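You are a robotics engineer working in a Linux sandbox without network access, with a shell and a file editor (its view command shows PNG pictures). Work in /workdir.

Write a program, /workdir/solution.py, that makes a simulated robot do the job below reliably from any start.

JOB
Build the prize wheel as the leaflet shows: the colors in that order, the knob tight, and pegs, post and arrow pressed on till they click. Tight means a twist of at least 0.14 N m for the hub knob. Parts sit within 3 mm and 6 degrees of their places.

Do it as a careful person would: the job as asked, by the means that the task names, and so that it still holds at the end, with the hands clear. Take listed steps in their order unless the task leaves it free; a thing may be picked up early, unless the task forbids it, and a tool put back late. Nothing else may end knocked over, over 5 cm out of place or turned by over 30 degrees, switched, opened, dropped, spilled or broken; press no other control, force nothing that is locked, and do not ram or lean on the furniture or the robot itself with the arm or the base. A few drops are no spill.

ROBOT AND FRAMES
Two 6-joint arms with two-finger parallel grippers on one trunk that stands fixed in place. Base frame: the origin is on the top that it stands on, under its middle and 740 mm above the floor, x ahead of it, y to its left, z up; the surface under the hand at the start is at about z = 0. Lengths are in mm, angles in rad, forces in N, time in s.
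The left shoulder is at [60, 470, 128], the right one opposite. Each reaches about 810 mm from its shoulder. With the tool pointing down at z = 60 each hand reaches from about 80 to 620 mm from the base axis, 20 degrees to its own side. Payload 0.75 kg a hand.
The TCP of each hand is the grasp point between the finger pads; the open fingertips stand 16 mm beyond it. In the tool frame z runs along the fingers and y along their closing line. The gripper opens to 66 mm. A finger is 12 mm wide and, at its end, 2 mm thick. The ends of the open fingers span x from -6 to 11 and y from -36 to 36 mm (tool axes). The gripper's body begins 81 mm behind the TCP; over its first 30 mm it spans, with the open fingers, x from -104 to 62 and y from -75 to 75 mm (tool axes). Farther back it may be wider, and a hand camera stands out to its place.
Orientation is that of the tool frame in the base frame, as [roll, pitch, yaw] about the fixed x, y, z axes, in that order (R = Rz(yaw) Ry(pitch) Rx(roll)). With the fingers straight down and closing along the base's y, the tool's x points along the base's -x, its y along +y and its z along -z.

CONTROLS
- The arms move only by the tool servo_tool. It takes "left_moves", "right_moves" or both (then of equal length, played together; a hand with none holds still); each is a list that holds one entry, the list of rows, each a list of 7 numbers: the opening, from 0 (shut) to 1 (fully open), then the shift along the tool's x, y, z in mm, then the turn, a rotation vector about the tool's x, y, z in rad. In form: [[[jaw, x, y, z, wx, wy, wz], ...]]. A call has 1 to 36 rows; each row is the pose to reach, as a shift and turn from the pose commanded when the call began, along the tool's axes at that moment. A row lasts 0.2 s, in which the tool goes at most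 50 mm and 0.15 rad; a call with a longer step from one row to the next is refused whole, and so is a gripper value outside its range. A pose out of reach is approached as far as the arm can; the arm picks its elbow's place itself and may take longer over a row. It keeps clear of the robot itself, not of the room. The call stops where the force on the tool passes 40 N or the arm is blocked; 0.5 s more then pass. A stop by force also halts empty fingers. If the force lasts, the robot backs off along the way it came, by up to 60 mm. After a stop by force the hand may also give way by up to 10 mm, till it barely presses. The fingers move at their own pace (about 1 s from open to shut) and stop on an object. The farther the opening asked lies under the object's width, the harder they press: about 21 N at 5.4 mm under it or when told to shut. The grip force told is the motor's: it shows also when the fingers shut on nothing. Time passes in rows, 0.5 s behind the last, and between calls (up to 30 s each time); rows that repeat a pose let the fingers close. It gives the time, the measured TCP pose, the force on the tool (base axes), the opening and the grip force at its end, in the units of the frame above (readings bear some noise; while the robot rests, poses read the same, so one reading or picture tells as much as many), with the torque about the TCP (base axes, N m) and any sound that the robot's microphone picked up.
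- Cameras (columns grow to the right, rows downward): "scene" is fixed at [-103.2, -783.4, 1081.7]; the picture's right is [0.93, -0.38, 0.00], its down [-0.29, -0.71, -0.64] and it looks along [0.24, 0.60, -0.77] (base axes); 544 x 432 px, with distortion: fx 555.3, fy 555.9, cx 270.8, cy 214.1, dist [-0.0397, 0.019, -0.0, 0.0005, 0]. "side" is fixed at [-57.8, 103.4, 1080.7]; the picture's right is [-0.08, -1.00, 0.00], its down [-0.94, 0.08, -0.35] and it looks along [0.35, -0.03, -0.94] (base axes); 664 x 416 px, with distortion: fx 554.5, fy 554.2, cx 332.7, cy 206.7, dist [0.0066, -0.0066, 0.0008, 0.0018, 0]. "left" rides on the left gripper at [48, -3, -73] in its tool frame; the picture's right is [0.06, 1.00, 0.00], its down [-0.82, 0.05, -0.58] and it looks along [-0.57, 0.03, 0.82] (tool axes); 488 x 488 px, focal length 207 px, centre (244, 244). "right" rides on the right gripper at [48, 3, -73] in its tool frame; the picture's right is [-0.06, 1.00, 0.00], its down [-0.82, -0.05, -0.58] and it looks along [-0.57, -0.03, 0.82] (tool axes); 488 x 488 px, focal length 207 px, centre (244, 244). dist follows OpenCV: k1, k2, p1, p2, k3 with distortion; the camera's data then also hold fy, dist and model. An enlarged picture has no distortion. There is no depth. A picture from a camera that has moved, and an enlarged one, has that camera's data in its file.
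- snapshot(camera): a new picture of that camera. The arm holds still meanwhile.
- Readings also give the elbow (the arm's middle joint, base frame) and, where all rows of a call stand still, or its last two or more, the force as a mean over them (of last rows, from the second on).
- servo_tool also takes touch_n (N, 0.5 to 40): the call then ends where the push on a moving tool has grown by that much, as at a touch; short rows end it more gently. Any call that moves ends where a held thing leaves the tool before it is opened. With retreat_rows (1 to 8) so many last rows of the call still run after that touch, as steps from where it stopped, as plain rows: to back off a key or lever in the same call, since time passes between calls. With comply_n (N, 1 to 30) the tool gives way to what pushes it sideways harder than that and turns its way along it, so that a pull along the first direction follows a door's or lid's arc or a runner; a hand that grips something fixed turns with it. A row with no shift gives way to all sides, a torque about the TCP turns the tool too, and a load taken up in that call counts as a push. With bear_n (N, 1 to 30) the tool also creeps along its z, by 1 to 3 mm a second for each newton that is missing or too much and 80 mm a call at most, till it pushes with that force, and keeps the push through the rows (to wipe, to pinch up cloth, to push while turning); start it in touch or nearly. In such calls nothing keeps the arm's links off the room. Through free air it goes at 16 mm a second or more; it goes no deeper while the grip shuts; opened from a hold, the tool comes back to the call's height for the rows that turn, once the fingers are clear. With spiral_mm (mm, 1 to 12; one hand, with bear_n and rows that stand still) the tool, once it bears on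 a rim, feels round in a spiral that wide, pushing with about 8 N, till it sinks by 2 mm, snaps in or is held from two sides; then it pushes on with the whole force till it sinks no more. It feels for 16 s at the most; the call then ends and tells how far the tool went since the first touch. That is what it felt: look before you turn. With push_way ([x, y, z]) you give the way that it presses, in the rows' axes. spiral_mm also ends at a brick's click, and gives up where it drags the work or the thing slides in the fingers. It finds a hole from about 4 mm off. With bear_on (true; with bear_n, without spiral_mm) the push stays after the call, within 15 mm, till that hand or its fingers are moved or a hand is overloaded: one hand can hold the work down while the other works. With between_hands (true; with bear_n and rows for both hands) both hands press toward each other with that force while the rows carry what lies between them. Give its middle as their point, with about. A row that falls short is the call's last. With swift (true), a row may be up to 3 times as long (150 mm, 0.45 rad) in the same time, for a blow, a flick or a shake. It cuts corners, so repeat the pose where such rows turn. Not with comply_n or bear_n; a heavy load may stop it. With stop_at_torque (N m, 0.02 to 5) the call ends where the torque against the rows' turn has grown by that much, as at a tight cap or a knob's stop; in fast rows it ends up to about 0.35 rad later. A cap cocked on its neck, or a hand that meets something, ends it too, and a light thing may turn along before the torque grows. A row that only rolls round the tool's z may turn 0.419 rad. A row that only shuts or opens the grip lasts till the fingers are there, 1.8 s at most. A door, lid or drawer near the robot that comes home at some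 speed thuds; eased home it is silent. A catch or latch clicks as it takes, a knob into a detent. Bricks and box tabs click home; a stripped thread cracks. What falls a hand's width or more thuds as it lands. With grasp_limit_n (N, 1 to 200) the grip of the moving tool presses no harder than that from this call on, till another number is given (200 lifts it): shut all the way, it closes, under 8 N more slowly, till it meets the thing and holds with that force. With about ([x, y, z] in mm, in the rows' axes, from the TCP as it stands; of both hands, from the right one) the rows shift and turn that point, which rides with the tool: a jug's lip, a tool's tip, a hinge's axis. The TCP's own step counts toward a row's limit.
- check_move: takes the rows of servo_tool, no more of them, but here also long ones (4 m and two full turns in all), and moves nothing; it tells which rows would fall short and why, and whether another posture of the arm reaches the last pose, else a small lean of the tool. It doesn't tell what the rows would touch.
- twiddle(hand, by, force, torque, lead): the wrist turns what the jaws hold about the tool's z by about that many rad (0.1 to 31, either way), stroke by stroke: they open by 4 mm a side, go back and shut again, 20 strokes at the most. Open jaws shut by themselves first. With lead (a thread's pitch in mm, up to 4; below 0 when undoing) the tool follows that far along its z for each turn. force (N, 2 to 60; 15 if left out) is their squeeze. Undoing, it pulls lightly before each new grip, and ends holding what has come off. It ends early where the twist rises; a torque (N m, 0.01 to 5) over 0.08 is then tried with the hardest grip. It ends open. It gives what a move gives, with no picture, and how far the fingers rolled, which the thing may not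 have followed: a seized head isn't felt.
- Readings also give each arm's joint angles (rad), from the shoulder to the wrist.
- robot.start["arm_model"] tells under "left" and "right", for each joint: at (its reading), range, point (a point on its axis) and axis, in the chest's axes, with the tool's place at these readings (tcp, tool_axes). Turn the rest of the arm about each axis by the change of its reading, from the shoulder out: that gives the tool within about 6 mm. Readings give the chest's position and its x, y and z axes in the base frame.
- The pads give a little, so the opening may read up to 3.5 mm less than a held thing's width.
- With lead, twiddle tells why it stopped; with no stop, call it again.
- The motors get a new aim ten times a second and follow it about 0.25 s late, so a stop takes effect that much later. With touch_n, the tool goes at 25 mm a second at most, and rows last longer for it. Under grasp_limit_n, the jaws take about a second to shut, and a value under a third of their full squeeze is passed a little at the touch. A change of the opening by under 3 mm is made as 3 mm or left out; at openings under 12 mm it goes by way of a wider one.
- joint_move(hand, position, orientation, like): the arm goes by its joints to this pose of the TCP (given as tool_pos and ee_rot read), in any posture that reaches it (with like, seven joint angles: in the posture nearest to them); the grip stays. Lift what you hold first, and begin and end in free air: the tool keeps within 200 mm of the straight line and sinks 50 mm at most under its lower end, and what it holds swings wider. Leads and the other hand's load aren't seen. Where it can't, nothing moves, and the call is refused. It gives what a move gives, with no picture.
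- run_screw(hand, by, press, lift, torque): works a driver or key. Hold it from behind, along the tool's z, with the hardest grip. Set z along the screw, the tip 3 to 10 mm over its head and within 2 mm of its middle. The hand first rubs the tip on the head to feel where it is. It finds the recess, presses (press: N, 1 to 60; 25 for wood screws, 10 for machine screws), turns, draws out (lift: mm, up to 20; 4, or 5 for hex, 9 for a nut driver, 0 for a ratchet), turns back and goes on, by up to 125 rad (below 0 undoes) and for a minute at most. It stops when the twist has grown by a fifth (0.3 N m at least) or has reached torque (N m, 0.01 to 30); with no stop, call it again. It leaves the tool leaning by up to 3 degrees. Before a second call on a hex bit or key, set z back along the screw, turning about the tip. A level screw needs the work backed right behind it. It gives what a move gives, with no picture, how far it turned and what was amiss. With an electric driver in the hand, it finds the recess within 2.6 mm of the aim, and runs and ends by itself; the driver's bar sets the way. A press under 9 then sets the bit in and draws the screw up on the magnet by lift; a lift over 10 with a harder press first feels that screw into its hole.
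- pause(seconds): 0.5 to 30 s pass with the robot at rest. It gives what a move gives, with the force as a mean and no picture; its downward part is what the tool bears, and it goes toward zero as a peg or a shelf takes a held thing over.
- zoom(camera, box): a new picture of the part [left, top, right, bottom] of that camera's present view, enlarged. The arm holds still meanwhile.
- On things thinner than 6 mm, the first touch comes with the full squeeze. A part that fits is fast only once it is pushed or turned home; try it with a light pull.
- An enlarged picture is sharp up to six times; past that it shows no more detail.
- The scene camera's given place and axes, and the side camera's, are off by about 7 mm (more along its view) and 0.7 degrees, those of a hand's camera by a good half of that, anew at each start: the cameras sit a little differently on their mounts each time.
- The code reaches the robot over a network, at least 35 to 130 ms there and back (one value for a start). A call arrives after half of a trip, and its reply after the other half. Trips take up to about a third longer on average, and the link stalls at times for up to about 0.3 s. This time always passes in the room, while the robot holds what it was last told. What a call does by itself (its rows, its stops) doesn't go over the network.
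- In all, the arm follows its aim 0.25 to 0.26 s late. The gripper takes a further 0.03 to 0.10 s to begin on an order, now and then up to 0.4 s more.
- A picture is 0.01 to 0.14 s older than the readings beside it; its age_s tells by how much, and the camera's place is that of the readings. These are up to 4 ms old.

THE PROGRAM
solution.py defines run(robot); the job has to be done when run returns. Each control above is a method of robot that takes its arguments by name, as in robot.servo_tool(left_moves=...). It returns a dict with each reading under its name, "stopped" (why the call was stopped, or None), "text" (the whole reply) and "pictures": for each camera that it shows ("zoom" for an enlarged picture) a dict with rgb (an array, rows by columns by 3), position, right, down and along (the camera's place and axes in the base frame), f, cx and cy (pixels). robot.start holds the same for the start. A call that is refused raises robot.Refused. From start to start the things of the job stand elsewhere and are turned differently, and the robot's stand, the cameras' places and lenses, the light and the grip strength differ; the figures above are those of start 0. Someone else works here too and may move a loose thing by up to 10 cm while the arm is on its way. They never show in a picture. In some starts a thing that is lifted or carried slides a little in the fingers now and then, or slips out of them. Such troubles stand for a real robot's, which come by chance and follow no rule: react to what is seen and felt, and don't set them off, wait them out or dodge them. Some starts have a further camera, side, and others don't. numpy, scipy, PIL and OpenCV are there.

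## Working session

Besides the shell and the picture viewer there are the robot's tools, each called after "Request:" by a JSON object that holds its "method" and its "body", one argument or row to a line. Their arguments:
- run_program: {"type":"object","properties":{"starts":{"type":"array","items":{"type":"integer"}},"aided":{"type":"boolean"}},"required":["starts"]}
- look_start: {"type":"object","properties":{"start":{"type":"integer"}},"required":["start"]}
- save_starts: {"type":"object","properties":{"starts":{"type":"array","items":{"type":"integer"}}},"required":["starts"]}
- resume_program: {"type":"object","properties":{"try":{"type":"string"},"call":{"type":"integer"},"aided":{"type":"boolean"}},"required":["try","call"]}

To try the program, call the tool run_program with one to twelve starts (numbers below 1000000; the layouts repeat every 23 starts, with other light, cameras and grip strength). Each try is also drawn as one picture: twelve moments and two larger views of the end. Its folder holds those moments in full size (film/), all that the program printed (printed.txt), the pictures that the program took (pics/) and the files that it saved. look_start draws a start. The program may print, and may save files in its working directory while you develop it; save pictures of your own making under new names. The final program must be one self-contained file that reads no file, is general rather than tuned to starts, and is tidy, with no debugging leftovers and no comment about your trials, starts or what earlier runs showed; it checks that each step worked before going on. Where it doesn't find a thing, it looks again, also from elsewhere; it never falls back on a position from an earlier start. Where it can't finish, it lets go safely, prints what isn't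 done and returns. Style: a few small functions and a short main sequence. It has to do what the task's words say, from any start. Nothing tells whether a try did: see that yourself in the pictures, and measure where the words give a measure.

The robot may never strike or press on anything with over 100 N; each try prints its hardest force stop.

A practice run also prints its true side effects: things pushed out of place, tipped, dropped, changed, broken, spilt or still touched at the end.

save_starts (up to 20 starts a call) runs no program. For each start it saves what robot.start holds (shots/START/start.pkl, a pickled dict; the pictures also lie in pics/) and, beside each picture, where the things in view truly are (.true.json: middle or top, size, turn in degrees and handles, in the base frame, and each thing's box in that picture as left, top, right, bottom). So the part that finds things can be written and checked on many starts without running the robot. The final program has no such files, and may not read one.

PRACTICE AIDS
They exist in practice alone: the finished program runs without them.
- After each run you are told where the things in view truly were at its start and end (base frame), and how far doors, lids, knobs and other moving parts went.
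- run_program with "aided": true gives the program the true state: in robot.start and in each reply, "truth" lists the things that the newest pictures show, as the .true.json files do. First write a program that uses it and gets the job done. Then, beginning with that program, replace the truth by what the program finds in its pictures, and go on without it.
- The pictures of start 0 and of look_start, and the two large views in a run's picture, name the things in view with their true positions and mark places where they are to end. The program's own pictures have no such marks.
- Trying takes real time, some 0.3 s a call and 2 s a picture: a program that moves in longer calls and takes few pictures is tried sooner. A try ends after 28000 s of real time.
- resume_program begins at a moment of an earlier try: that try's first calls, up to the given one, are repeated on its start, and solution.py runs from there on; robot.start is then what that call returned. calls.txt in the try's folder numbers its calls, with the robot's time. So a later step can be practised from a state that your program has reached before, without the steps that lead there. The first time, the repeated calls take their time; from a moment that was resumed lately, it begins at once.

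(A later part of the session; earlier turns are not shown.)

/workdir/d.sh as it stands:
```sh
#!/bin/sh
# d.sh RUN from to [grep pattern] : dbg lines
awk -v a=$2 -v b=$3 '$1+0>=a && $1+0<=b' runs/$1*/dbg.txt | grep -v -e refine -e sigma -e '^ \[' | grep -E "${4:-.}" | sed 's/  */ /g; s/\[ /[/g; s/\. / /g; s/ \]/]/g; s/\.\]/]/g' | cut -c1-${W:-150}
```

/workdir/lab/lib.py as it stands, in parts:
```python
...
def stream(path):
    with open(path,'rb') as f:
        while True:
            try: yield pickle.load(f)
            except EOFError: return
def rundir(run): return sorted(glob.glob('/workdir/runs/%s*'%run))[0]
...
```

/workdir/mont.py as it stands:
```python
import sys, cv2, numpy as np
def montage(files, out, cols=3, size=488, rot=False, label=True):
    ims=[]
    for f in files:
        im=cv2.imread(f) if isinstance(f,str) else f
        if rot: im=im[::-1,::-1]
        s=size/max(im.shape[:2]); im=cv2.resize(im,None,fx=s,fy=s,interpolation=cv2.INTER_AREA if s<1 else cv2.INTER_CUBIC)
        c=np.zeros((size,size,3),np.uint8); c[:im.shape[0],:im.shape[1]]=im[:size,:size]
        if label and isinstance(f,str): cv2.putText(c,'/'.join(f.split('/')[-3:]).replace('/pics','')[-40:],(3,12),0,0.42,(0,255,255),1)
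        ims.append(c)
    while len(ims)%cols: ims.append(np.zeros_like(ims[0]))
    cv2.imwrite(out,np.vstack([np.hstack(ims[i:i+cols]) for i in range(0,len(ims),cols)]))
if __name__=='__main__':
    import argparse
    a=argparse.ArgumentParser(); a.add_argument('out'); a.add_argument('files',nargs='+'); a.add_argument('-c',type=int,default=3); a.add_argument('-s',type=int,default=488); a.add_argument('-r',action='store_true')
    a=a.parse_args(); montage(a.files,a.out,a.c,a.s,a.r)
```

```bash
cd /workdir && cat src/j_hands.py
```

```text
# ---------------------------------------------------------------- looking closely

DISC_HEIGHT = 30.6


def hiders(bench, thing, *without):
    """The solids that may hide a thing from a camera."""
    return [solid for solid in bench.solids(thing, *without)[len(FIXTURES):] if norm(solid[1][:2, 3] - thing.middle[:2]) < 220]


def look_past(arm, centre, size):
    """A picture in which the held thing is masked."""
    view = arm.look(centre, size)
    for prism in arm.held.shape:
        view.cover(view.free, apply(arm.tool @ arm.carried, prism.points), 4)
    return view


def first_good(results, enough=0.8):
    """The first of some fits that is clearly right, or else the best."""
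    best = None
    for result in results:
        best = max(best or result, result, key=Fit.merit)
        if best.share > enough or best.total < 10:
            break
    return best


def around(where, distance):
    return [where] + [pose((*shift, 0)) @ where for shift in ring(distance, 6)]


def examine(bench, view, thing):
    """Corrects the place of a loose thing by a close view; tells whether it is there."""
    slack = (4, 4, *((2.5, 0.1, 0.1) if thing.rest is None else (0.4, 0.003, 0.003)), 0.001 if thing.kind == "bearing" else 0.2)
    result = first_good(settle([view], thing.kind, guess, hiders(bench, thing), slack, 5) for guess in around(thing.levelled, 6))
    dbg('examine', thing, result.count, round(result.share, 2), gap(thing.pose, result.pose))  #D
    there = result.share > 0.68 and result.count > 20
    if there:
        thing.pose = result.pose
    return there


def verify(bench, thing):
    """Looks at a loose thing from close above; tells whether it is there."""
    views = (bench.view(arm, thing.middle, 215, size=extent(thing.kind)[1] + 40) for arm in bench.nearest(thing.middle))
    view = next(filter(None, views), None)
    there = view is not None and examine(bench, view, thing) and looks_right([view], thing)
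    return there and all(other is thing or norm(thing.middle - other.middle) > 8 for other in bench.things)


def check_hold(arm):
    """Measures how the held thing sits between the fingers; tells whether it was seen there."""
    thing, tips, expected = arm.held, arm.tool @ pose(TIPS), arm.tool @ arm.grasp
    view = arm.look(apply(expected, extent(thing.kind)[0]), extent(thing.kind)[1] + 18)
    prior = belief(expected, (0.7, 1, 0.7, 0.015, 0.015, 0.05), tips)

    def attempt(x=0, z=0, turn=0, reach=4.0):
        guess = tips @ pose((x, 0, z), Y * turn) @ inv(tips) @ expected
        return fit_part([view], thing.kind, guess, (2.5, 0.8, 2.5, 0.01, 0.12, 0.04), reach, pivot=tips)

    result = first_good((attempt(reach=reach) for reach in (2.2, 4)), 0.87)
    if result.share < 0.87 or result.tempered(expected, prior) is None:
        slides = itertools.product([(0, 0), *ring(6, 4)], (0, 0.2, -0.2, 0.45, -0.45, 0.8, -0.8))
        result = max([result] + [attempt(*shift, turn) for shift, turn in slides], key=Fit.merit)
    steady = result.tempered(expected, prior)
    carried = arm.model.mount @ inv(view.camera) @ (result.pose if steady is None else steady)
    dbg('hold', thing, result.count, round(result.share, 2), gap(arm.grasp, carried), arm.width, 'SLID' * (steady is None))  #D
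    if result.share < 0.65:
        return False
    arm.carried = carried
    if steady is None:
        slide = pose(-TIPS) @ carried @ inv(arm.grasp) @ pose(TIPS)
        arm.grasp = pose(TIPS + slide[:3, 3] * (1, 0, 1), turn_of(slide) * Y) @ pose(-TIPS) @ arm.grasp
    return True


def locate(bench, views, thing, slack):
    """Corrects the place of the base or the mounted disc; tells whether the views show it there."""
    base = bench.all("base")[0]
    base.pose = base.levelled
    if thing.parent:
        thing.place = flat(*AXLE, yaw_of(thing.place), DISC_HEIGHT)
    riders = [rider for rider in bench.things if rider.parent is thing]
    slacks, solids = (slack, slack, 0.7, 0.005, 0.005, 0.01 * slack), [(rider.shape, rider.place) for rider in riders]
    result = first_good(fit_part(views, thing.kind, guess, slacks, 2 + 1.5 * slack, hiders(bench, thing, *riders), riders=solids)
                        for guess in around(thing.pose, 4 * slack))
    dbg('locate', thing, result.count, round(result.share, 2), gap(thing.pose, result.pose))  #D
    there = result.share > 0.55 and result.count > 20
    if there:
        base.pose = pose(gap(thing.pose, result.pose)[:3]) @ base.pose
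        thing.pose = result.pose
    return there


def check_seat(bench, views, thing):
    """Counts a part as mounted if the views show it on the seat that it was brought to, and as loose if not."""
    (parent, seat), before = thing.seat, thing.pose
    thing.parent, thing.place = parent, raised(seat, thing.thread)
    result = first_good(fit_part(views, thing.kind, guess, (2, 2, 1.5, 0.05, 0.05, 0.05), 4, hiders(bench, thing))
                        for guess in around(thing.pose, 5) + [raised(thing.pose, 5)])
    off = gap(np.eye(4), inv(thing.pose) @ result.pose) - np.eye(6)[0] * (thing.kind == "wedge")
    there = result.share > (0.4 if thing.kind == "knob" else 0.7) and looks_right(views, thing)
    dbg('seat', thing, result.count, round(result.share, 2), off, there)  #D
    if there and thing.kind == "knob" and norm(off[:2]) < 3:
        thing.thread = max(thing.thread + off[2] * (abs(off[2]) > 1.5), 0)
    elif not there or norm(off[:2]) > 2.6 or off[2] > (2.5 if len(views) > 1 else 4.5) or norm(off[3:5]) > 0.11:
        thing.parent, thing.place, thing.rest = None, result.pose if there else before, None if there else thing.rest
    elif thing.kind == "disc":
        thing.pose = result.pose
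    return thing.parent is not None


# ---------------------------------------------------------------- looking for what is not where it was

LEVELS = PLATE_TOP, DISC_HEIGHT + 9, DISC_HEIGHT + 21


def candidates(bench, views, thing, spot):
    """What may be a thing around a spot, lying in any of its ways on the table or on the wheel."""
    riders, wheel = [rider for rider in bench.things if rider.parent is thing], bench.all("base")[0].middle[:2]
    solids = bench.solids(thing, *riders) + [(SHAPES["leaflet"], bench.leaflet[1])]
    places = [(spot, 240, 0)] + [(wheel, 160, level) for level in LEVELS if norm(spot - wheel) < 130 and thing.kind != "base"]
    for (centre, radius, level), way in itertools.product(places, range(len(RESTS[thing.kind]))):
        for found in search(views, thing.kind, solids, 3, np.clip([centre - radius, centre + radius], *TABLE), 0.7, way, level):
            if thing.kind != "wedge" or hue_gap(found.hue, thing.hue) < 20:
                yield found


def find_again(bench, thing):
    """Looks for a thing first nearby, then on the wheel and all over the table, and makes sure of it from close by."""
    last, wheel = (np.clip(other.middle[:2], *TABLE) for other in (thing, bench.all("base")[0]))
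    looks = [(bench.nearest(np.r_[spot, 0])[0], spot, yaw) for spot in (last, wheel) for yaw in (0, 1.4, -1.4)]
    looks += [(arm, np.array([x, y * SIDE[arm.name]]), 0) for spots in (SURVEY, SECOND_SURVEY) for arm in bench.arms for x, y in spots]
    before, views, tried = (thing.pose, thing.rest), [], []
    for arm, spot, yaw in looks:
        views += filter(None, [bench.view(arm, (*spot, 0), 300, yaw)])
        for found in sorted(candidates(bench, views[-3:], thing, spot), key=lambda found: -found.share):
            if sum(norm(found.middle - other) < 6 for other in tried) < 1 + (found.share > 0.85):
                tried.append(found.middle)
                thing.pose, thing.rest = found.pose, found.rest
                dbg('found again?', thing, last, found.middle, found.share)  #D
                if verify(bench, thing):
                    return
                thing.pose, thing.rest = before
    raise Trouble(f"the {thing} is lost")


def match_colours(views, disc, wedges):
    """Counts the disc's turn in whole pockets by the colours of the wedges on it."""
    def miss(place):
        disc.place = place
        return sum(min(hue_gap(hue, wedge.hue) + 40 * (saturation < 0.3), 40) for wedge in wedges for hue, saturation, _ in [tint(views, wedge)])

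    disc.place = min([disc.place @ flat(0, 0, k * SIXTH) for k in range(6)], key=miss)


def look_over(bench, parts):
    """Finds the wheel anew with an empty hand, and checks the seats of these parts."""
    base, disc = bench.all("base")[0], bench.all("disc")[0]
    hub = apply(base.pose, (*AXLE, 0))
    arm = bench.nearest(hub)[0]
    views = list(filter(None, [bench.view(arm, hub + Z * 30, 240, *angles, size=300) for angles in ANGLES[:2] + ANGLES[4:5]]))
    seen = disc.parent and locate(bench, views, disc, 3)
    if not locate(bench, views, base, 3) and not seen:
        return find_again(bench, base)
    if seen:
        locate(bench, views, disc, 1)
        match_colours(views, disc, [wedge for wedge in bench.all("wedge") if wedge.parent])
    for part in parts:
        if part.seat:
            check_seat(bench, views, part)


# ---------------------------------------------------------------- taking and placing

def come_down(arm, tool):
    arm.play(column(arm, tool, 10)[::-1] + [arm.model.joints(tool)])


def go_up(arm):
    arm.play(column(arm, arm.model.tool(arm.goal), 8))


def moved(before, after):
    step = gap(before, after)
    return norm(step[:3]) > 5 or norm(step[3:]) > 0.2


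def approach(bench, thing, seats):
    """Brings an open hand close over a thing, following it if it has moved; returns the plan for it."""
    for _ in range(6):
        room = bench.room(thing)
        arm, grip, thing.pose, target, final = plan(room, bench.arms, thing, seats, room if seats else bench.room_with_wheel())
        planned, size, arm.jaw = thing.pose, extent(thing.kind)[1] + 20, OPEN
        bench.travel(arm, planned @ grip.tool)
        there = examine(bench, arm.look(thing.middle, size), thing)
        if there and not moved(planned, thing.pose):
            arm.grip(grip.opening())
            tool = thing.pose @ grip.tool
            top = max(apply(thing.pose, prism.points)[:, 2].max() for prism in thing.shape)
            come_down(arm, raised(tool, top + 10 - apply(tool, TIPS)[2]))
            there = examine(bench, arm.look(thing.middle, size), thing)
            if there and not moved(planned, thing.pose):
                return arm, grip, target, final
        if not there:
            find_again(bench, thing)
            thing.shunned += [(arm, grip)] * (not moved(planned, thing.pose))
    raise Trouble(f"the {thing} does not keep its place")


def take(arm, thing, grip):
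    """Picks a thing up from close over it."""
    arm.hover(thing.pose @ grip.tool, TIPS, 0.8)
    arm.sink(thing.pose @ grip.tool, TIPS)
    arm.grip(0)
    dbg('grip', arm.width, arm.reply[arm.name + '_grip_force'])  #D
    if abs(arm.width - grip.width + 1) > 4:
        raise Trouble(f"the fingers missed the {thing}")
    carried = inv(arm.tool) @ thing.pose
    arm.carried = arm.grasp = pose(-Y * (carried @ grip.tool)[1, 3]) @ carried
    arm.held, arm.hold, arm.clicked, thing.seat = thing, grip, False, None
    go_up(arm)
    if not check_hold(arm):
        raise Trouble(f"the {thing} sits badly in the hand")


def let_go(arm, leeway):
    """Opens the fingers and lifts the hand."""
    if arm.held:
        arm.held.pose, arm.held = arm.tool @ arm.carried, None
    arm.grip(max(arm.jaw, arm.width + 2 + leeway))
    go_up(arm)


def lower_and_let_go(bench, arm, tool):
    """Comes down with the tool turned as in a pose till the held thing stands, and lets it go."""
    tool = raised(tool, -bench.room().spare(apply(tool, np.r_[finger_points(arm.width), arm.load]), 0))
    come_down(arm, raised(tool, 8))
    arm.glide(raised(tool, -1.5), 2.5)
    let_go(arm, 10)


def set_down(bench, arm, where):
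    """Sets the held thing on the table, allowing for how it sits in the hand if the arm can."""
    thing, tool = arm.held, where @ arm.hold.tool
    bench.travel(arm, tool)
    if check_hold(arm) and bench.room().cost(arm, arm.model.joints(raised(where @ inv(arm.carried), 6)), arm.width) < np.inf:
        tool = where @ inv(arm.carried)
    lower_and_let_go(bench, arm, tool)
    thing.pose, thing.rest, thing.seat, thing.in_the_way = where, usual_rest(thing.kind), None, False


def put_aside(bench, arm):
    """Sets the held thing down on a free spot."""
    where = stopover(bench.room(), arm.held, {(arm, arm.hold): 0}, {(arm, arm.hold): 0})[3]
    if where is None:
        raise Trouble(f"there is no room for the {arm.held}")
    set_down(bench, arm, where)


def free_hands(bench):
    """Lifts the hands after a trouble, and puts aside what they still hold."""
    for arm in bench.arms:
        thing = arm.held
        arm.relax()
        if thing and arm.width > min(grip.width for grip in GRIPS[thing.kind]) - 5:
            go_up(arm)
            put_aside(bench, arm)
        else:
            let_go(arm, 4)
            if thing and bench.room(thing).spare(thing.pose[None, :3, 3], 7) > 12:
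                thing.rest = usual_rest(thing.kind)
                thing.pose = thing.levelled
            elif thing:
                thing.rest = None
```

```bash
cd /workdir && cat src/k_steps.py src/l_main.py; cat dev/tap.py; cat dev/go.py
```

```text
# ---------------------------------------------------------------- putting a part on its seat

SNAP_FITS = "peg", "post", "arrow"
# how far to shift a part sideways, in turn, when it does not go in
MISSES = [(0, 0), (0, 0), *ring(1.1, 4), (0, 0), (0, 0), *ring(1.5, 4, 0.8), (0, 0), *ring(2.5, 5)]


def height_over(arm, seat):
    return apply(inv(seat), (arm.tool @ arm.carried)[:3, 3])[2]


def press_home(arm, seat):
    """Pushes the held thing down from a hover, harder step by step while it gives; tells whether it clicked home."""
    entry, heights = ENTRY[arm.held.kind], []
    arm.dip(height_over(arm, seat) - entry + 4)
    for push in range(3, 34, 3):
        arm.bear(push)
        heights.append(height_over(arm, seat))
        dbg('  push', push, apply(inv(seat), (arm.tool @ arm.carried)[:3, 3]), arm.reply[arm.name + '_force'])  #D
        stuck = push >= 9 and heights[-1] > min(entry - 4, max(heights[0] - 1.2, 4))
        if arm.clicked or stuck or heights[-1] < -3.5:
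            break
    arm.bear(0)
    return arm.clicked


def slide_home(arm, seat):
    """Lowers the held thing from a hover; tells whether it went down to where it rests."""
    kind = arm.held.kind
    entry, rest = ENTRY[kind], THREAD if kind == "knob" else 0
    for depth in (5, 4, 3):
        arm.dip(depth)
        dbg('  dip', apply(inv(seat), (arm.tool @ arm.carried)[:3, 3]), arm.reply[arm.name + '_force'])  #D
        if height_over(arm, seat) < entry - 2.5:
            break
    else:
        return False
    if entry - rest > 10:
        arm.glide(raised(seat, -2) @ inv(arm.carried), 3)
    if height_over(arm, seat) > rest + 0.5:
        arm.dip(3)
    dbg('  down', apply(inv(seat), (arm.tool @ arm.carried)[:3, 3]), arm.reply[arm.name + '_force'])  #D
    return height_over(arm, seat) < rest + 2.5


def insert(bench, arm, parent, seat):
    """Brings the held thing over its seat and tries, looking anew each time, till it is home."""
    thing, entry = arm.held, ENTRY[arm.held.kind]

    def tool(height):
        return raised(parent.pose @ seat, height) @ inv(arm.carried)

    def make_sure_of_hold():
        if not check_hold(arm) or bench.room().spare(apply(tool(0), np.r_[finger_points(arm.width), BODY]), 0) < -4:
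            raise Trouble(f"the {thing} sits badly in the hand")

    for _ in range(6):
        bench.travel(arm, tool(entry))
        make_sure_of_hold()
        views = [look_past(arm, parent.middle, 330)]
        if not locate(bench, views, parent, 3) and thing.kind != "disc":
            raise Trouble(f"the {parent} is not where it was")
        come_down(arm, tool(entry + 12))
        make_sure_of_hold()
        locate(bench, views + [look_past(arm, apply(parent.pose @ seat, Z * entry), 110)], parent, 1)
        arm.hover(pose((*MISSES[thing.tries % len(MISSES)], 0)) @ tool(entry), arm.carried[:3, 3], 0.45)
        if (press_home if thing.kind in SNAP_FITS else slide_home)(arm, parent.pose @ seat):
            return
        thing.tries += 1
        dbg('RETRY', thing)  #D
    raise Trouble(f"the {thing} does not go in")


def confirm(bench, arm, thing):
    """Checks by a picture that a part that was let go is on its seat."""
    parent, seat = thing.seat
    views = [arm.look(apply(parent.pose @ seat, extent(thing.kind)[0]), extent(thing.kind)[1] + 60)]
    thing.parent, thing.place = parent, raised(seat, thing.thread)
    locate(bench, views, parent, 1)
    if not check_seat(bench, views, thing):
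        raise Trouble(f"the {thing} is not on its seat")


# ---------------------------------------------------------------- screwing the knob on

THREAD, PITCH, STROKE = 7.4, 1.25, 2.8
# the wrist's torque when the knob is tight, with a margin for the joint's friction
TIGHT = 0.31


def knob_hold(arm, knob):
    """The tool's pose deep on the mounted knob, with the wrist turned back; None out of reach."""
    place = apply(knob.parent.pose @ knob.seat[1], Z * (max(knob.thread, 0) + 16))
    q = arm.model.joints(pose(place) @ DOWN)
    return None if strain(arm, q) == np.inf else arm.model.tool(np.r_[q[:5], -STROKE])


def regrip(arm, knob):
    """Opens the fingers, turns the wrist back and shuts them on the knob."""
    arm.follow([arm.command()] * 2)
    arm.grip(46)
    arm.roll(-STROKE)
    arm.hover(raised(knob_hold(arm, knob), -3.5), np.zeros(3), 0.8)
    arm.grip(0)


def stroke(arm, knob):
    """Turns the knob, pushing it down, till the wrist's end or till the fingers slip; tells whether it got tight."""
    slips = 0
    while arm.goal[5] < STROKE - 0.05 and slips < 3:
        if arm.width < 28:
            raise Trouble("the knob slipped out of the fingers")
        gently = min(0.03 + 0.3 * (arm.goal[5] + STROKE), 0.15)
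        step = min(1.4 if knob.thread > 1.2 else gently, STROKE - arm.goal[5])
        arm.roll(arm.goal[5] + step, 0.3, push=7)
        knob.thread -= PITCH * step / (2 * np.pi)
        twist = -forward(arm.name, arm.q)[:3, 2] @ arm.reply[arm.name + "_moment"]
        dbg('  roll', knob.thread, twist, arm.width, arm.tool[:3, 3]) if twist > 0.12 or arm.goal[5] > STROKE - 0.05 else 0  #D
        if twist > TIGHT:
            return True
        slips += twist > 0.17
    return False


def tighten(bench, knob):
    """Runs the knob down its thread, stroke by stroke, till it is tight and a look shows it down on the hub."""
    arms = [arm for arm in bench.arms if knob_hold(arm, knob) is not None]
    if not arms:
        raise Trouble("the knob is out of reach")
    arm = min(arms, key=lambda arm: strain(arm, arm.model.joints(knob_hold(arm, knob))))
    arm.jaw = 46
    bench.travel(arm, knob_hold(arm, knob))
    locate(bench, [arm.look(knob.middle, 330)], knob.parent, 3)
    come_down(arm, raised(knob_hold(arm, knob), 4))
    for _ in range(14):
        regrip(arm, knob)
        if stroke(arm, knob):
            break
    else:
        raise Trouble("the knob does not get tight")
    arm.relax()
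    let_go(arm, 10)
    knob.thread = 0
    confirm(bench, arm, knob)
    knob.tight = knob.thread == 0


# ---------------------------------------------------------------- the job

ORDER = "bearing", "disc", "knob", "wedge", "peg", "post", "arrow"


def pocket(bench, wedge):
    """A wedge's place on the disc: its colour keeps the angle that the leaflet gives it."""
    mounted = next((other for other in bench.all("wedge") if other.parent), None)
    turn = yaw_of(mounted.place) - bench.colours[mounted.colour] if mounted else -SIXTH * round(yaw_of(bench.all("disc")[0].place) / SIXTH)
    angle = bench.colours[wedge.colour] + turn
    return flat(0, 0, angle - wrap(angle - SIXTH / 2, SIXTH)) @ pose((WEDGE_RADIUS, 0, POCKET_FLOOR))


def seats_of(bench, thing):
    """What a part goes on, and the poses there in which it may be let go."""
    base, disc = bench.all("base")[0], bench.all("disc")[0]
    if thing.kind == "wedge":
        return disc, [pocket(bench, thing) @ pose((26.3, 0, 0.3), Y * 0.1) @ pose(-X * 25.5)]
    if thing.kind == "peg":
        free = [stud for stud in STUDS if all(norm(peg.place[:2, 3] - stud) > 5 for peg in bench.all("peg") if peg.parent)]
        return disc, [flat(*stud, yaw, RIM_TOP) for stud in free for yaw in TURNS[::1 + (len(free) > 2)]]
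    if thing.kind == "knob":
        return disc, [flat(0, 0, yaw, 30.8) for yaw in TURNS]
    spot, yaws, height = {"bearing": (AXLE, TURNS, PLATE_TOP), "disc": (AXLE, TURNS[::4], DISC_HEIGHT),
                          "post": (SOCKET, (0, np.pi), PLATE_TOP), "arrow": (SOCKET, (np.pi,), 72.5)}[thing.kind]
    return base, [flat(*spot, yaw, height) for yaw in yaws]


def mount(bench, thing):
    """Puts a part on its seat, or else where a hand can take it better."""
    parent, seats = (None, []) if thing.in_the_way else seats_of(bench, thing)
    arm, grip, target, final = approach(bench, thing, [parent.pose @ seat for seat in seats])
    thing.shunned.append((arm, grip))
    take(arm, thing, grip)
    if not final:
        set_down(bench, arm, target)
        thing.shunned.pop()
        return
    seat = inv(parent.pose) @ target
    thing.seat, thing.thread = (parent, pocket(bench, thing) if thing.kind == "wedge" else seat), THREAD * (thing.kind == "knob")
    try:
        insert(bench, arm, parent, seat)
    except Trouble:
        if not arm.clicked:
            raise
    if thing.kind in SNAP_FITS:
        arm.held, (thing.parent, thing.place) = None, thing.seat
    let_go(arm, 4 if thing.kind == "wedge" else 8)
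    if thing.kind not in SNAP_FITS:
        confirm(bench, arm, thing)


def mark_hemmed_parts(bench):
    """Marks the parts that lie so near the base that the wheel would get in the hand's way."""
    hub = apply(bench.all("base")[0].pose, (*AXLE, 0))
    for thing in bench.things:
        if thing.kind in ORDER[2:] and norm(thing.middle - hub) < 230:
            gone = [other for other in bench.things if other.kind in ORDER[:ORDER.index(thing.kind) + 1]]
            now, later = (min((cost + grip.cost for (_, grip), (cost, _) in pick_options(room, bench.arms, thing).items()), default=np.inf)
                          for room in (bench.room(thing), bench.room_with_wheel(*gone)))
            thing.in_the_way = later > now + 3
            dbg('hemmed', thing, now, later) if later > now + 1 else 0  #D


def next_part(bench):
    """The part whose turn it is; None when all are on."""
    for thing in bench.things:
        if thing.in_the_way:
            return thing
    for kind in ORDER:
        for yaw in (0.4, -0.4, 1.2, None):
            if len(bench.all(kind)) == PARTS[kind] and (bench.colours or kind != "wedge"):
                break
            if yaw is None:
                raise Trouble(f"a {kind} was not found" if bench.colours else "the leaflet was not found")
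            bench.views = survey(bench, SURVEY + SECOND_SURVEY, 240, yaw)
            find_parts(bench, True)
        waiting = [thing for thing in bench.all(kind) if not thing.parent or (kind == "knob" and not thing.tight)]
        if waiting:
            return min(waiting, key=lambda thing: thing.troubles)
    return None


def recover(bench, thing, trouble):
    """Gets ready for another try at a part."""
    print(f"trouble with the {thing}: {trouble}")
    dbg('TROUBLE', trouble)  #D
    checkpoint(bench, 'trouble')  #D
    thing.troubles += 1
    thing.in_the_way &= thing.troubles < 3
    if isinstance(trouble, Hemmed):
        loose = [other for other in bench.things if other.kind in ORDER and not other.parent and other is not thing]
        for other in sorted(loose, key=lambda other: (other.troubles, norm(other.middle - thing.middle))):
            if norm(other.middle - thing.middle) < 80 + extent(other.kind)[1] / 2:
                other.in_the_way, thing.in_the_way = True, False
                break
    for _ in range(3):
        try:
            free_hands(bench)
            look_over(bench, [thing] * (thing.kind not in SNAP_FITS))
            if not thing.parent and not verify(bench, thing):
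                find_again(bench, thing)
            return
        except Trouble as further:
            print("and then:", further)
            dbg('FURTHER', further)  #D
    raise trouble


def build(bench):
    for _ in range(80):
        thing = next_part(bench)
        if thing is None:
            look_over(bench, bench.all("wedge"))
            thing = next_part(bench)
        if thing is None or thing.troubles > 7:
            return
        try:
            (tighten if thing.parent else mount)(bench, thing)
            if thing.kind == "wedge" and all(wedge.parent for wedge in bench.all("wedge")):
                look_over(bench, bench.all("wedge"))
            checkpoint(bench, str(thing))  #D
        except Trouble as trouble:
            recover(bench, thing, trouble)


def finish(bench):
    """Brings the hands clear and tells what is not done."""
    for arm in bench.arms:
        try:
            if arm.held:
                lower_and_let_go(bench, arm, arm.tool)
            bench.park(arm)
        except Trouble as trouble:
            print(trouble)
    for kind in ORDER:
        count = PARTS[kind] - sum(thing.parent is not None and (kind != "knob" or thing.tight) for thing in bench.all(kind))
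        if count:
            print(f"not done: {count} x {kind}")


def run(robot):
    robot = Tap(robot)  #D
    bench = Bench(robot)
    try:
        get_to_know(bench)
        mark_hemmed_parts(bench)
        checkpoint(bench, 'known')  #D
        build(bench)
    except Trouble as trouble:
        print("giving up:", trouble)
    finish(bench)


# ======== DEV HARNESS (not part of the final program)
import pickle, time, sys, base64, traceback
np.set_printoptions(precision=2, suppress=True, linewidth=200)
TAP=[None]
def dbg(*a):
    with open('dbg.txt','a') as f: print('%4d'%(TAP[0].calls if TAP[0] else 0),*[round(float(x),2) if isinstance(x,(float,np.floating)) else x for x in a],file=f)
class Tap:
    def __init__(s, robot, calls=0):
        s.robot, s.start, s.Refused, s.calls = robot, robot.start, robot.Refused, calls; TAP[0]=s
        s.f=open('log.pks','wb'); pickle.dump((calls,'start',{},robot.start),s.f)
    def __getattr__(s, k):
        if k.startswith('__'): raise AttributeError(k)
        def f(**a):
            s.calls+=1; r = getattr(s.robot, k)(**a); pickle.dump((s.calls,k,a,r if k in('zoom','snapshot') else {**r,'pictures':{}}),s.f); s.f.flush()
            extra=[l for l in r['text'].split('\n') if not l.startswith(('left','right','chest','clock','taken clock','stops so far','every row'))] if k not in('zoom','snapshot') else []
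            if extra: dbg('TEXT',k,' / '.join(extra)[:300])
            return r
        return f
_fit=fit
def fit(views,shape,guess,slack,reach,others=(),pivot=None):
    r=_fit(views,shape,guess,slack,reach,others,pivot)
    if len(views)==1 and views[0].focal>208 and TAP[0]:
        kind=lambda sh:next((k for k in SHAPES if SHAPES[k] is sh),None); v=views[0]
        if kind(shape) is None: return r
        with open('fits.pks','ab') as f: pickle.dump(dict(call=TAP[0].calls,kind=kind(shape),guess=guess,slack=slack,reach=reach,others=[(kind(s),w) for s,w in others],pivot=pivot,pose=r.pose,camera=v.camera,free=np.packbits(v.free),width=v.width),f)
    return r
def checkpoint(b,tag):
    ix=lambda t: None if t is None else b.things.index(t)
    st=dict(calls=TAP[0].calls,colours=b.colours,leaflet=b.leaflet[1],things=[{**{k:v for k,v in vars(t).items() if k not in('shape','shunned')},'parent':ix(t.parent),'seat':t.seat and (ix(t.seat[0]),t.seat[1])} for t in b.things],
        arms=[{**{k:v for k,v in vars(a).items() if k not in('robot','model','reply','hold')},'hold':a.held and GRIPS[a.held.kind].index(a.hold),'held':ix(a.held),'errors':a.model.errors,'longer':a.model.longer} for a in b.arms])
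    pickle.dump(st,open('ck_%d.pkl'%TAP[0].calls,'wb')); dbg('CHECKPOINT',tag,'cpu %.0f'%time.process_time())
def restore(robot,blob):
    st=pickle.loads(base64.b64decode(blob)); robot=Tap(robot,st['calls']); b=Bench.__new__(Bench)
    b.colours,b.leaflet,b.views=st['colours'],(leaflet_steps(424),st['leaflet']),[]
    b.things=[Thing(t['kind'],t['place']) for t in st['things']]; b.arms=[]
    for t,d in zip(b.things,st['things']): vars(t).update(d); t.parent=None if d['parent'] is None else b.things[d['parent']]; t.seat=t.seat and (b.things[t.seat[0]],t.seat[1])
    for t in b.things:
        if t.parent and not t.seat: t.seat=t.parent,t.place; t.tight=True; t.thread=0
    for d in st['arms']:
        a=Arm.__new__(Arm); vars(a).update(d); a.robot=robot; a.model=Model(a.name); a.model.errors=d['errors']; a.model.longer=d.get('longer',1.5); a.held=None if d['held'] is None else b.things[d['held']]; a.hold=a.held and GRIPS[a.held.kind][d.get('hold') or 0]; a.reply=robot.start; a.clicked=False; a.grasp=d.get('grasp',a.carried); b.arms.append(a)
    return b
def truth(arm,names):
    r=arm.reply; T=r['truth']; T=T['things'] if isinstance(T,dict) else T
    return [(t['name'],t['centre'],t['yaw'],t['tilt']) for t in T if any(n in t['name'] for n in names)]
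def go(bench):
    try: build(bench)
    except Trouble as trouble: print("not finished:", trouble)
    finish(bench)
```

```bash
cd /workdir && cat lab/t2.py; cat lab/lib.py; ls runs/037_start0 | head -50; cat runs/037_start0/printed.txt
```

```text
from lib import *
for run in ['036_start2','036_start4','036_start6']:
  last={}; ch=[]
  for c,m,a,r in stream(rundir(run)+'/log.pks'):
    if m=='zoom':
        T=r['truth']; T=T['things'] if isinstance(T,dict) else T
        for t in T:
            if 'wedge' in t['name'] and t['centre'][2]>40 and t['centre'][2]<50 and last.get(t['name'])!=(t['centre'][2],t['tilt']): print(run[-1],c,t['name'][:6],t['centre'][2],t['tilt'],end=' | '); last[t['name']]=(t['centre'][2],t['tilt'])
            if 'disc' in t['name'] and t['centre'][2]==45:
                if 'y' in last and abs(t['yaw']-last['y'])>2: ch.append((c,t['yaw']-last['y']))
                last['y']=t['yaw']
  print('\n',ch)
"""offline helpers: loads src as one namespace"""
import sys, glob, pickle, os
sys.path.insert(0,'/workdir')
for _f in sorted(glob.glob('/workdir/src/*.py')):
    exec(compile(open(_f).read(),_f,'exec'),globals())
from mont import montage
np.set_printoptions(precision=3, suppress=True, linewidth=200)
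def draw(view, items, scale=2, crop=None, col=(0,0,255)):
    im=cv2.resize(np.ascontiguousarray(view.rgb[...,::-1]),None,fx=scale,fy=scale,interpolation=cv2.INTER_CUBIC)
    P=[]
    for shape,where,*o in items:
        p,_=visible_edges(view,shape,where,*o)
        if not len(p): continue
        px=view.pixel(apply(where,p))*scale; P.append(px)
        for u in px: cv2.circle(im,tuple(np.int32((u-0.5)*16)),14,col,-1,cv2.LINE_AA,4)
    if crop and P:
        P=np.concatenate(P); c=(P.min(0)+P.max(0))/2; h=(P.max(0)-P.min(0)).max()/2+crop
        im=cv2.getRectSubPix(im,(int(2*h),int(2*h)),tuple(c))
    return im
def runlog(run):
    return pickle.load(open(glob.glob('/workdir/runs/%s*/log.pkl'%run)[0],'rb'))
def views_of(log):
    out=[]; last=log[0][2]
    for k,(m,a,r) in enumerate(log):
        if m in('snapshot','zoom'):
            n=a['camera']; v=View(r['pictures']['zoom' if m=='zoom' else n],n,last[n+'_gripper_width']); v.call=k; v.zoom=m=='zoom'; v.truth=r.get('truth')
            out.append(v)
        elif 'left_tool_pos' in r: last=r
    return out
def bgr(v): return np.ascontiguousarray(v.rgb[...,::-1])
def dbg(*a): print('   ',*a)
def stream(path):
    with open(path,'rb') as f:
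        while True:
            try: yield pickle.load(f)
            except EOFError: return
def rundir(run): return sorted(glob.glob('/workdir/runs/%s*'%run))[0]
def newlog(run): return {c:(m,a,r) for c,m,a,r in stream(rundir(run)+'/log.pks')}
def pic(r): return r['pictures'].get('zoom') or list(r['pictures'].values())[0]
def fitviews(run,calls=None,kind=None):
    log=newlog(run)
    for d in stream(rundir(run)+'/fits.pks'):
        if (calls is None or d['call'] in calls) and kind in (None,d['kind']) and log[d['call']][0] in('zoom','snapshot'):
            m,a,r=log[d['call']]; v=View(pic(r),a['camera'],d['width']); v.camera=d['camera']; v.free=np.unpackbits(d['free'])[:v.free.size].reshape(v.free.shape)
            d['others']=[(SHAPES[k],w) for k,w in d['others'] if k]; yield v,d
def ck(run,call=None):
    fs=sorted(glob.glob(rundir(run)+'/ck_*.pkl'),key=lambda f:int(f.split('_')[-1][:-4]))
    return pickle.load(open(fs[0] if call is None else rundir(run)+'/ck_%d.pkl'%call,'rb'))
def models_of(run):
    M={}
    for a in ck(run)['arms']: M[a['name']]=Model(a['name']); M[a['name']].errors=a['errors']; M[a['name']].longer=a.get('longer',1.5)
    return M
def qread(n,r): return backward(n,pose(r[n+'_tool_pos'],Rotation.from_euler('xyz',r[n+'_ee_rot']).as_rotvec()))
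def offline(run,call):
    st=ck(run,call); b=Bench.__new__(Bench); b.colours,b.leaflet,b.views=st['colours'],(leaflet_steps(424),st['leaflet']),[]
    b.things=[Thing(t['kind'],t['place']) for t in st['things']]; b.arms=[]
    for t,d in zip(b.things,st['things']): vars(t).update(d); t.parent=None if d['parent'] is None else b.things[d['parent']]; t.seat=t.seat and (b.things[t.seat[0]],t.seat[1])
    for d in st['arms']:
        a=Arm.__new__(Arm); vars(a).update(d); a.model=Model(a.name); a.model.errors=d['errors']; a.model.longer=d.get('longer',1.5); a.held=None if d['held'] is None else b.things[d['held']]; b.arms.append(a)
    return b
calls.txt
ck_1014.pkl
ck_1023.pkl
ck_1066.pkl
ck_108.pkl
ck_1118.pkl
ck_124.pkl
ck_150.pkl
ck_178.pkl
ck_248.pkl
ck_382.pkl
ck_418.pkl
ck_444.pkl
ck_583.pkl
ck_610.pkl
ck_646.pkl
ck_664.pkl
ck_696.pkl
ck_733.pkl
ck_750.pkl
ck_780.pkl
ck_800.pkl
ck_829.pkl
ck_847.pkl
ck_881.pkl
ck_910.pkl
ck_964.pkl
dbg.txt
film
film.png
fits.pks
log.pks
pics
printed.txt
solution.py
trouble with the knob: the knob is not on its seat
trouble with the arrow: no hand can take the arrow
```

```bash
cd /workdir && W=170 ./d.sh 037_start0 600 1200 'plan|seat|TROUBLE|RETRY|CHECK|FURTHER|TEXT|SLID|found'
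```

```text
 610 seat blue wedge 107 0.91 [-0.28 1.16 -1.95 0.07 -0 -0.02] True
 610 CHECKPOINT blue wedge cpu 249
 610 plan purple wedge right 13 3.0 
 618 found again? purple wedge [442.41 -288.11] [396.17 -345.51 7.13] 1.0
 620 plan purple wedge right 13 3.0 
 646 seat purple wedge 124 1.0 [-0.45 -0.64 -2.17 0.02 -0.02 0] True
 646 CHECKPOINT purple wedge cpu 256
 646 plan orange wedge right 99 4.4 ('RELAY', array([135.05, -45]))
 664 CHECKPOINT orange wedge cpu 259
 664 plan orange wedge left 10 0.6 
 689 seat orange wedge 101 0.85 [-0.33 -0.69 -1.37 -0.08 -0.03 0.01] True
 696 seat green wedge 205 0.92 [-1.07 0.15 1.01 0.03 0.06 0.01] True
 696 seat yellow wedge 192 0.97 [0.24 -0.62 -1.32 0 0.03 -0.01] True
 696 seat red wedge 187 0.94 [0.01 0.96 -1.38 0 0.03 -0.01] True
 696 seat blue wedge 197 0.98 [-0.12 0.28 -0.65 0.01 0.02 -0] True
 696 seat purple wedge 206 0.98 [-0.51 -0.89 -0.01 0 0.04 -0] True
 696 seat orange wedge 197 0.98 [-0.58 -0.28 -0.86 0.01 0.01 0.01] True
 696 CHECKPOINT orange wedge cpu 269
 696 plan peg left 10 3.5 
 730 TEXT servo_tool heard: snap
 733 CHECKPOINT peg cpu 274
 733 plan peg left 25 6.5 ('RELAY', array([455.47, 369.5]))
 750 CHECKPOINT peg cpu 279
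 750 plan peg left 5 1.4 
 777 TEXT servo_tool heard: snap
 780 CHECKPOINT peg cpu 285
 780 plan peg left 20 5.5 ('RELAY', array([459.5 , 410.47]))
 782 plan peg left 55 5.4 ('RELAY', array([204.53, -5.5]))
 800 CHECKPOINT peg cpu 291
 800 plan peg right 35 1.8 
 826 TEXT servo_tool heard: snap
 829 CHECKPOINT peg cpu 295
 829 plan peg right 25 7.1 ('RELAY', array([204.53, -5.5]))
 847 CHECKPOINT peg cpu 303
 847 plan peg left 35 2.0 
 878 TEXT servo_tool heard: snap
 881 CHECKPOINT peg cpu 306
 881 plan peg left 5 1.5 
 907 TEXT servo_tool heard: snap
 910 CHECKPOINT peg cpu 311
 910 plan peg left 5 4.6 
 961 TEXT servo_tool heard: snap
 964 CHECKPOINT peg cpu 315
 973 plan post left 24 2.0 
1011 TEXT servo_tool heard: snap
1014 CHECKPOINT post cpu 317
1023 TROUBLE no hand can take the arrow
1023 CHECKPOINT trouble cpu 318
1049 plan arrow left 24 5.0 ('RELAY', array([135 , -22.57]))
1060 hold arrow 198 0.9 [-3.99 -0 -1.25 0 -0.66 0] 15.6 SLID
1066 CHECKPOINT arrow cpu 337
1066 plan arrow right 0 0.6 
1072 found again? arrow [135 0] [135.43 -11.53 6.21] 1.0
1075 plan arrow right 0 0.6 
1099 RETRY arrow
1115 TEXT servo_tool heard: snap
1118 CHECKPOINT arrow cpu 355
1126 seat green wedge 195 0.89 [-1.85 0.28 0.64 0.02 0.06 0] True
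1126 seat yellow wedge 196 0.98 [-0.85 -0.36 -0.94 0.01 0.03 -0.01] True
1126 seat red wedge 201 0.98 [-1.82 0.08 0.11 -0.02 0.04 -0.01] True
1126 seat blue wedge 196 0.97 [-1 0.11 -1.26 -0 0.03 -0] True
1126 seat purple wedge 177 0.85 [-1.54 -1.72 1.66 -0.05 0.01 -0.07] True
1126 seat orange wedge 196 0.97 [-1.54 0.12 -0.76 0 0.02 -0.01] True
```

```bash
cd /workdir/lab && cat > t3.py <<'E'
from lib import *
run=sys.argv[1]; pat=sys.argv[2]
last={}
for c,m,a,r in stream(rundir(run)+'/log.pks'):
    T=r.get('truth')
    if not T: continue
    T=T['things'] if isinstance(T,dict) else T
    for t in T:
        if any(p in t['name'] for p in pat.split(',')):
            v=(tuple(t['centre']),t['yaw'],t['tilt'])
            if last.get(t['name'])!=v and m in('zoom','snapshot'): print(c,m,t['name'],v); last[t['name']]=v
E
python3 t3.py 037_start0 purple,disc,base | awk '$1>600'; cd ..; W=170 ./d.sh 037_start0 910 964
```

```text
610 zoom prize wheel disc ((328.0, 88.0, 45.0), -153.0, 0)
616 zoom purple wedge ((387.0, -347.0, 7.0), -65.0, 0)
633 zoom purple wedge ((384.0, -347.0, 117.0), -65.0, 0)
636 zoom purple wedge ((390.0, 85.0, 118.0), 87.0, 6)
639 zoom purple wedge ((389.0, 83.0, 63.0), 87.0, 5)
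646 zoom prize wheel disc ((328.0, 88.0, 45.0), -154.0, 0)
646 zoom purple wedge ((387.0, 83.0, 44.0), 86.0, 0)
735 zoom prize wheel disc ((328.0, 88.0, 45.0), -152.0, 0)
735 zoom purple wedge ((387.0, 85.0, 44.0), 88.0, 0)
782 zoom prize wheel disc ((328.0, 88.0, 45.0), -153.0, 0)
782 zoom purple wedge ((388.0, 84.0, 44.0), 87.0, 0)
832 zoom prize wheel disc ((328.0, 88.0, 45.0), -154.0, 0)
832 zoom purple wedge ((388.0, 84.0, 44.0), 86.0, 0)
883 zoom prize wheel disc ((328.0, 88.0, 45.0), -156.0, 0)
883 zoom purple wedge ((388.0, 82.0, 44.0), 85.0, 0)
913 zoom prize wheel disc ((328.0, 88.0, 45.0), -154.0, 0)
913 zoom purple wedge ((387.0, 83.0, 44.0), 86.0, 0)
976 zoom prize wheel disc ((327.0, 88.0, 45.0), -151.0, 0)
976 zoom purple wedge ((385.0, 86.0, 47.0), 84.0, 6)
1032 zoom purple wedge ((385.0, 86.0, 47.0), 84.0, 5)
1121 zoom purple wedge ((386.0, 86.0, 47.0), 84.0, 6)
 910 CHECKPOINT peg cpu 311
 910 plan peg left 5 4.6 
 913 examine peg 89 1.0 [-0.34 0.68 -0.14 0 -0 0.02]
 916 examine peg 108 1.0 [-0.08 -0.02 0.35 -0 -0 -0]
 920 hover 3 4.06 [0.26 0.56 -0.45]
 921 sink [0.64 -0.46 0.62]
 922 grip 12.0 20.9
 924 hold peg 72 1.0 [0.57 0.13 0.64 -0 -0 -0] 12.0 
 927 hold peg 72 1.0 [0.41 0.16 0.83 -0 -0 -0] 12.0 
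 928 locate disc 100 0.93 [-0.86 -0.22 0.35 -0 0 0.03]
 930 hold peg 72 1.0 [0.32 0.2 1.03 -0 -0 -0] 12.0 
 931 locate disc 275 0.95 [0.15 0.12 0.5 -0 0.01 -0.01]
 956 hover 23 4.26 [-0.8 0.14 0.43]
 958 push 3 [0.2 0.12 7.91] [-2.6, 1.1, 5.0]
 959 push 6 [-0.51 0.28 5.47] [-2.8, 1.5, 6.8]
 960 push 9 [-0.92 0.23 2.32] [-2.4, 1.1, 9.1]
 961 TEXT servo_tool heard: snap
 961 push 12 [-1.62 0 -2.52] [-7.0, 3.4, 10.6]
 964 CHECKPOINT peg cpu 315
```

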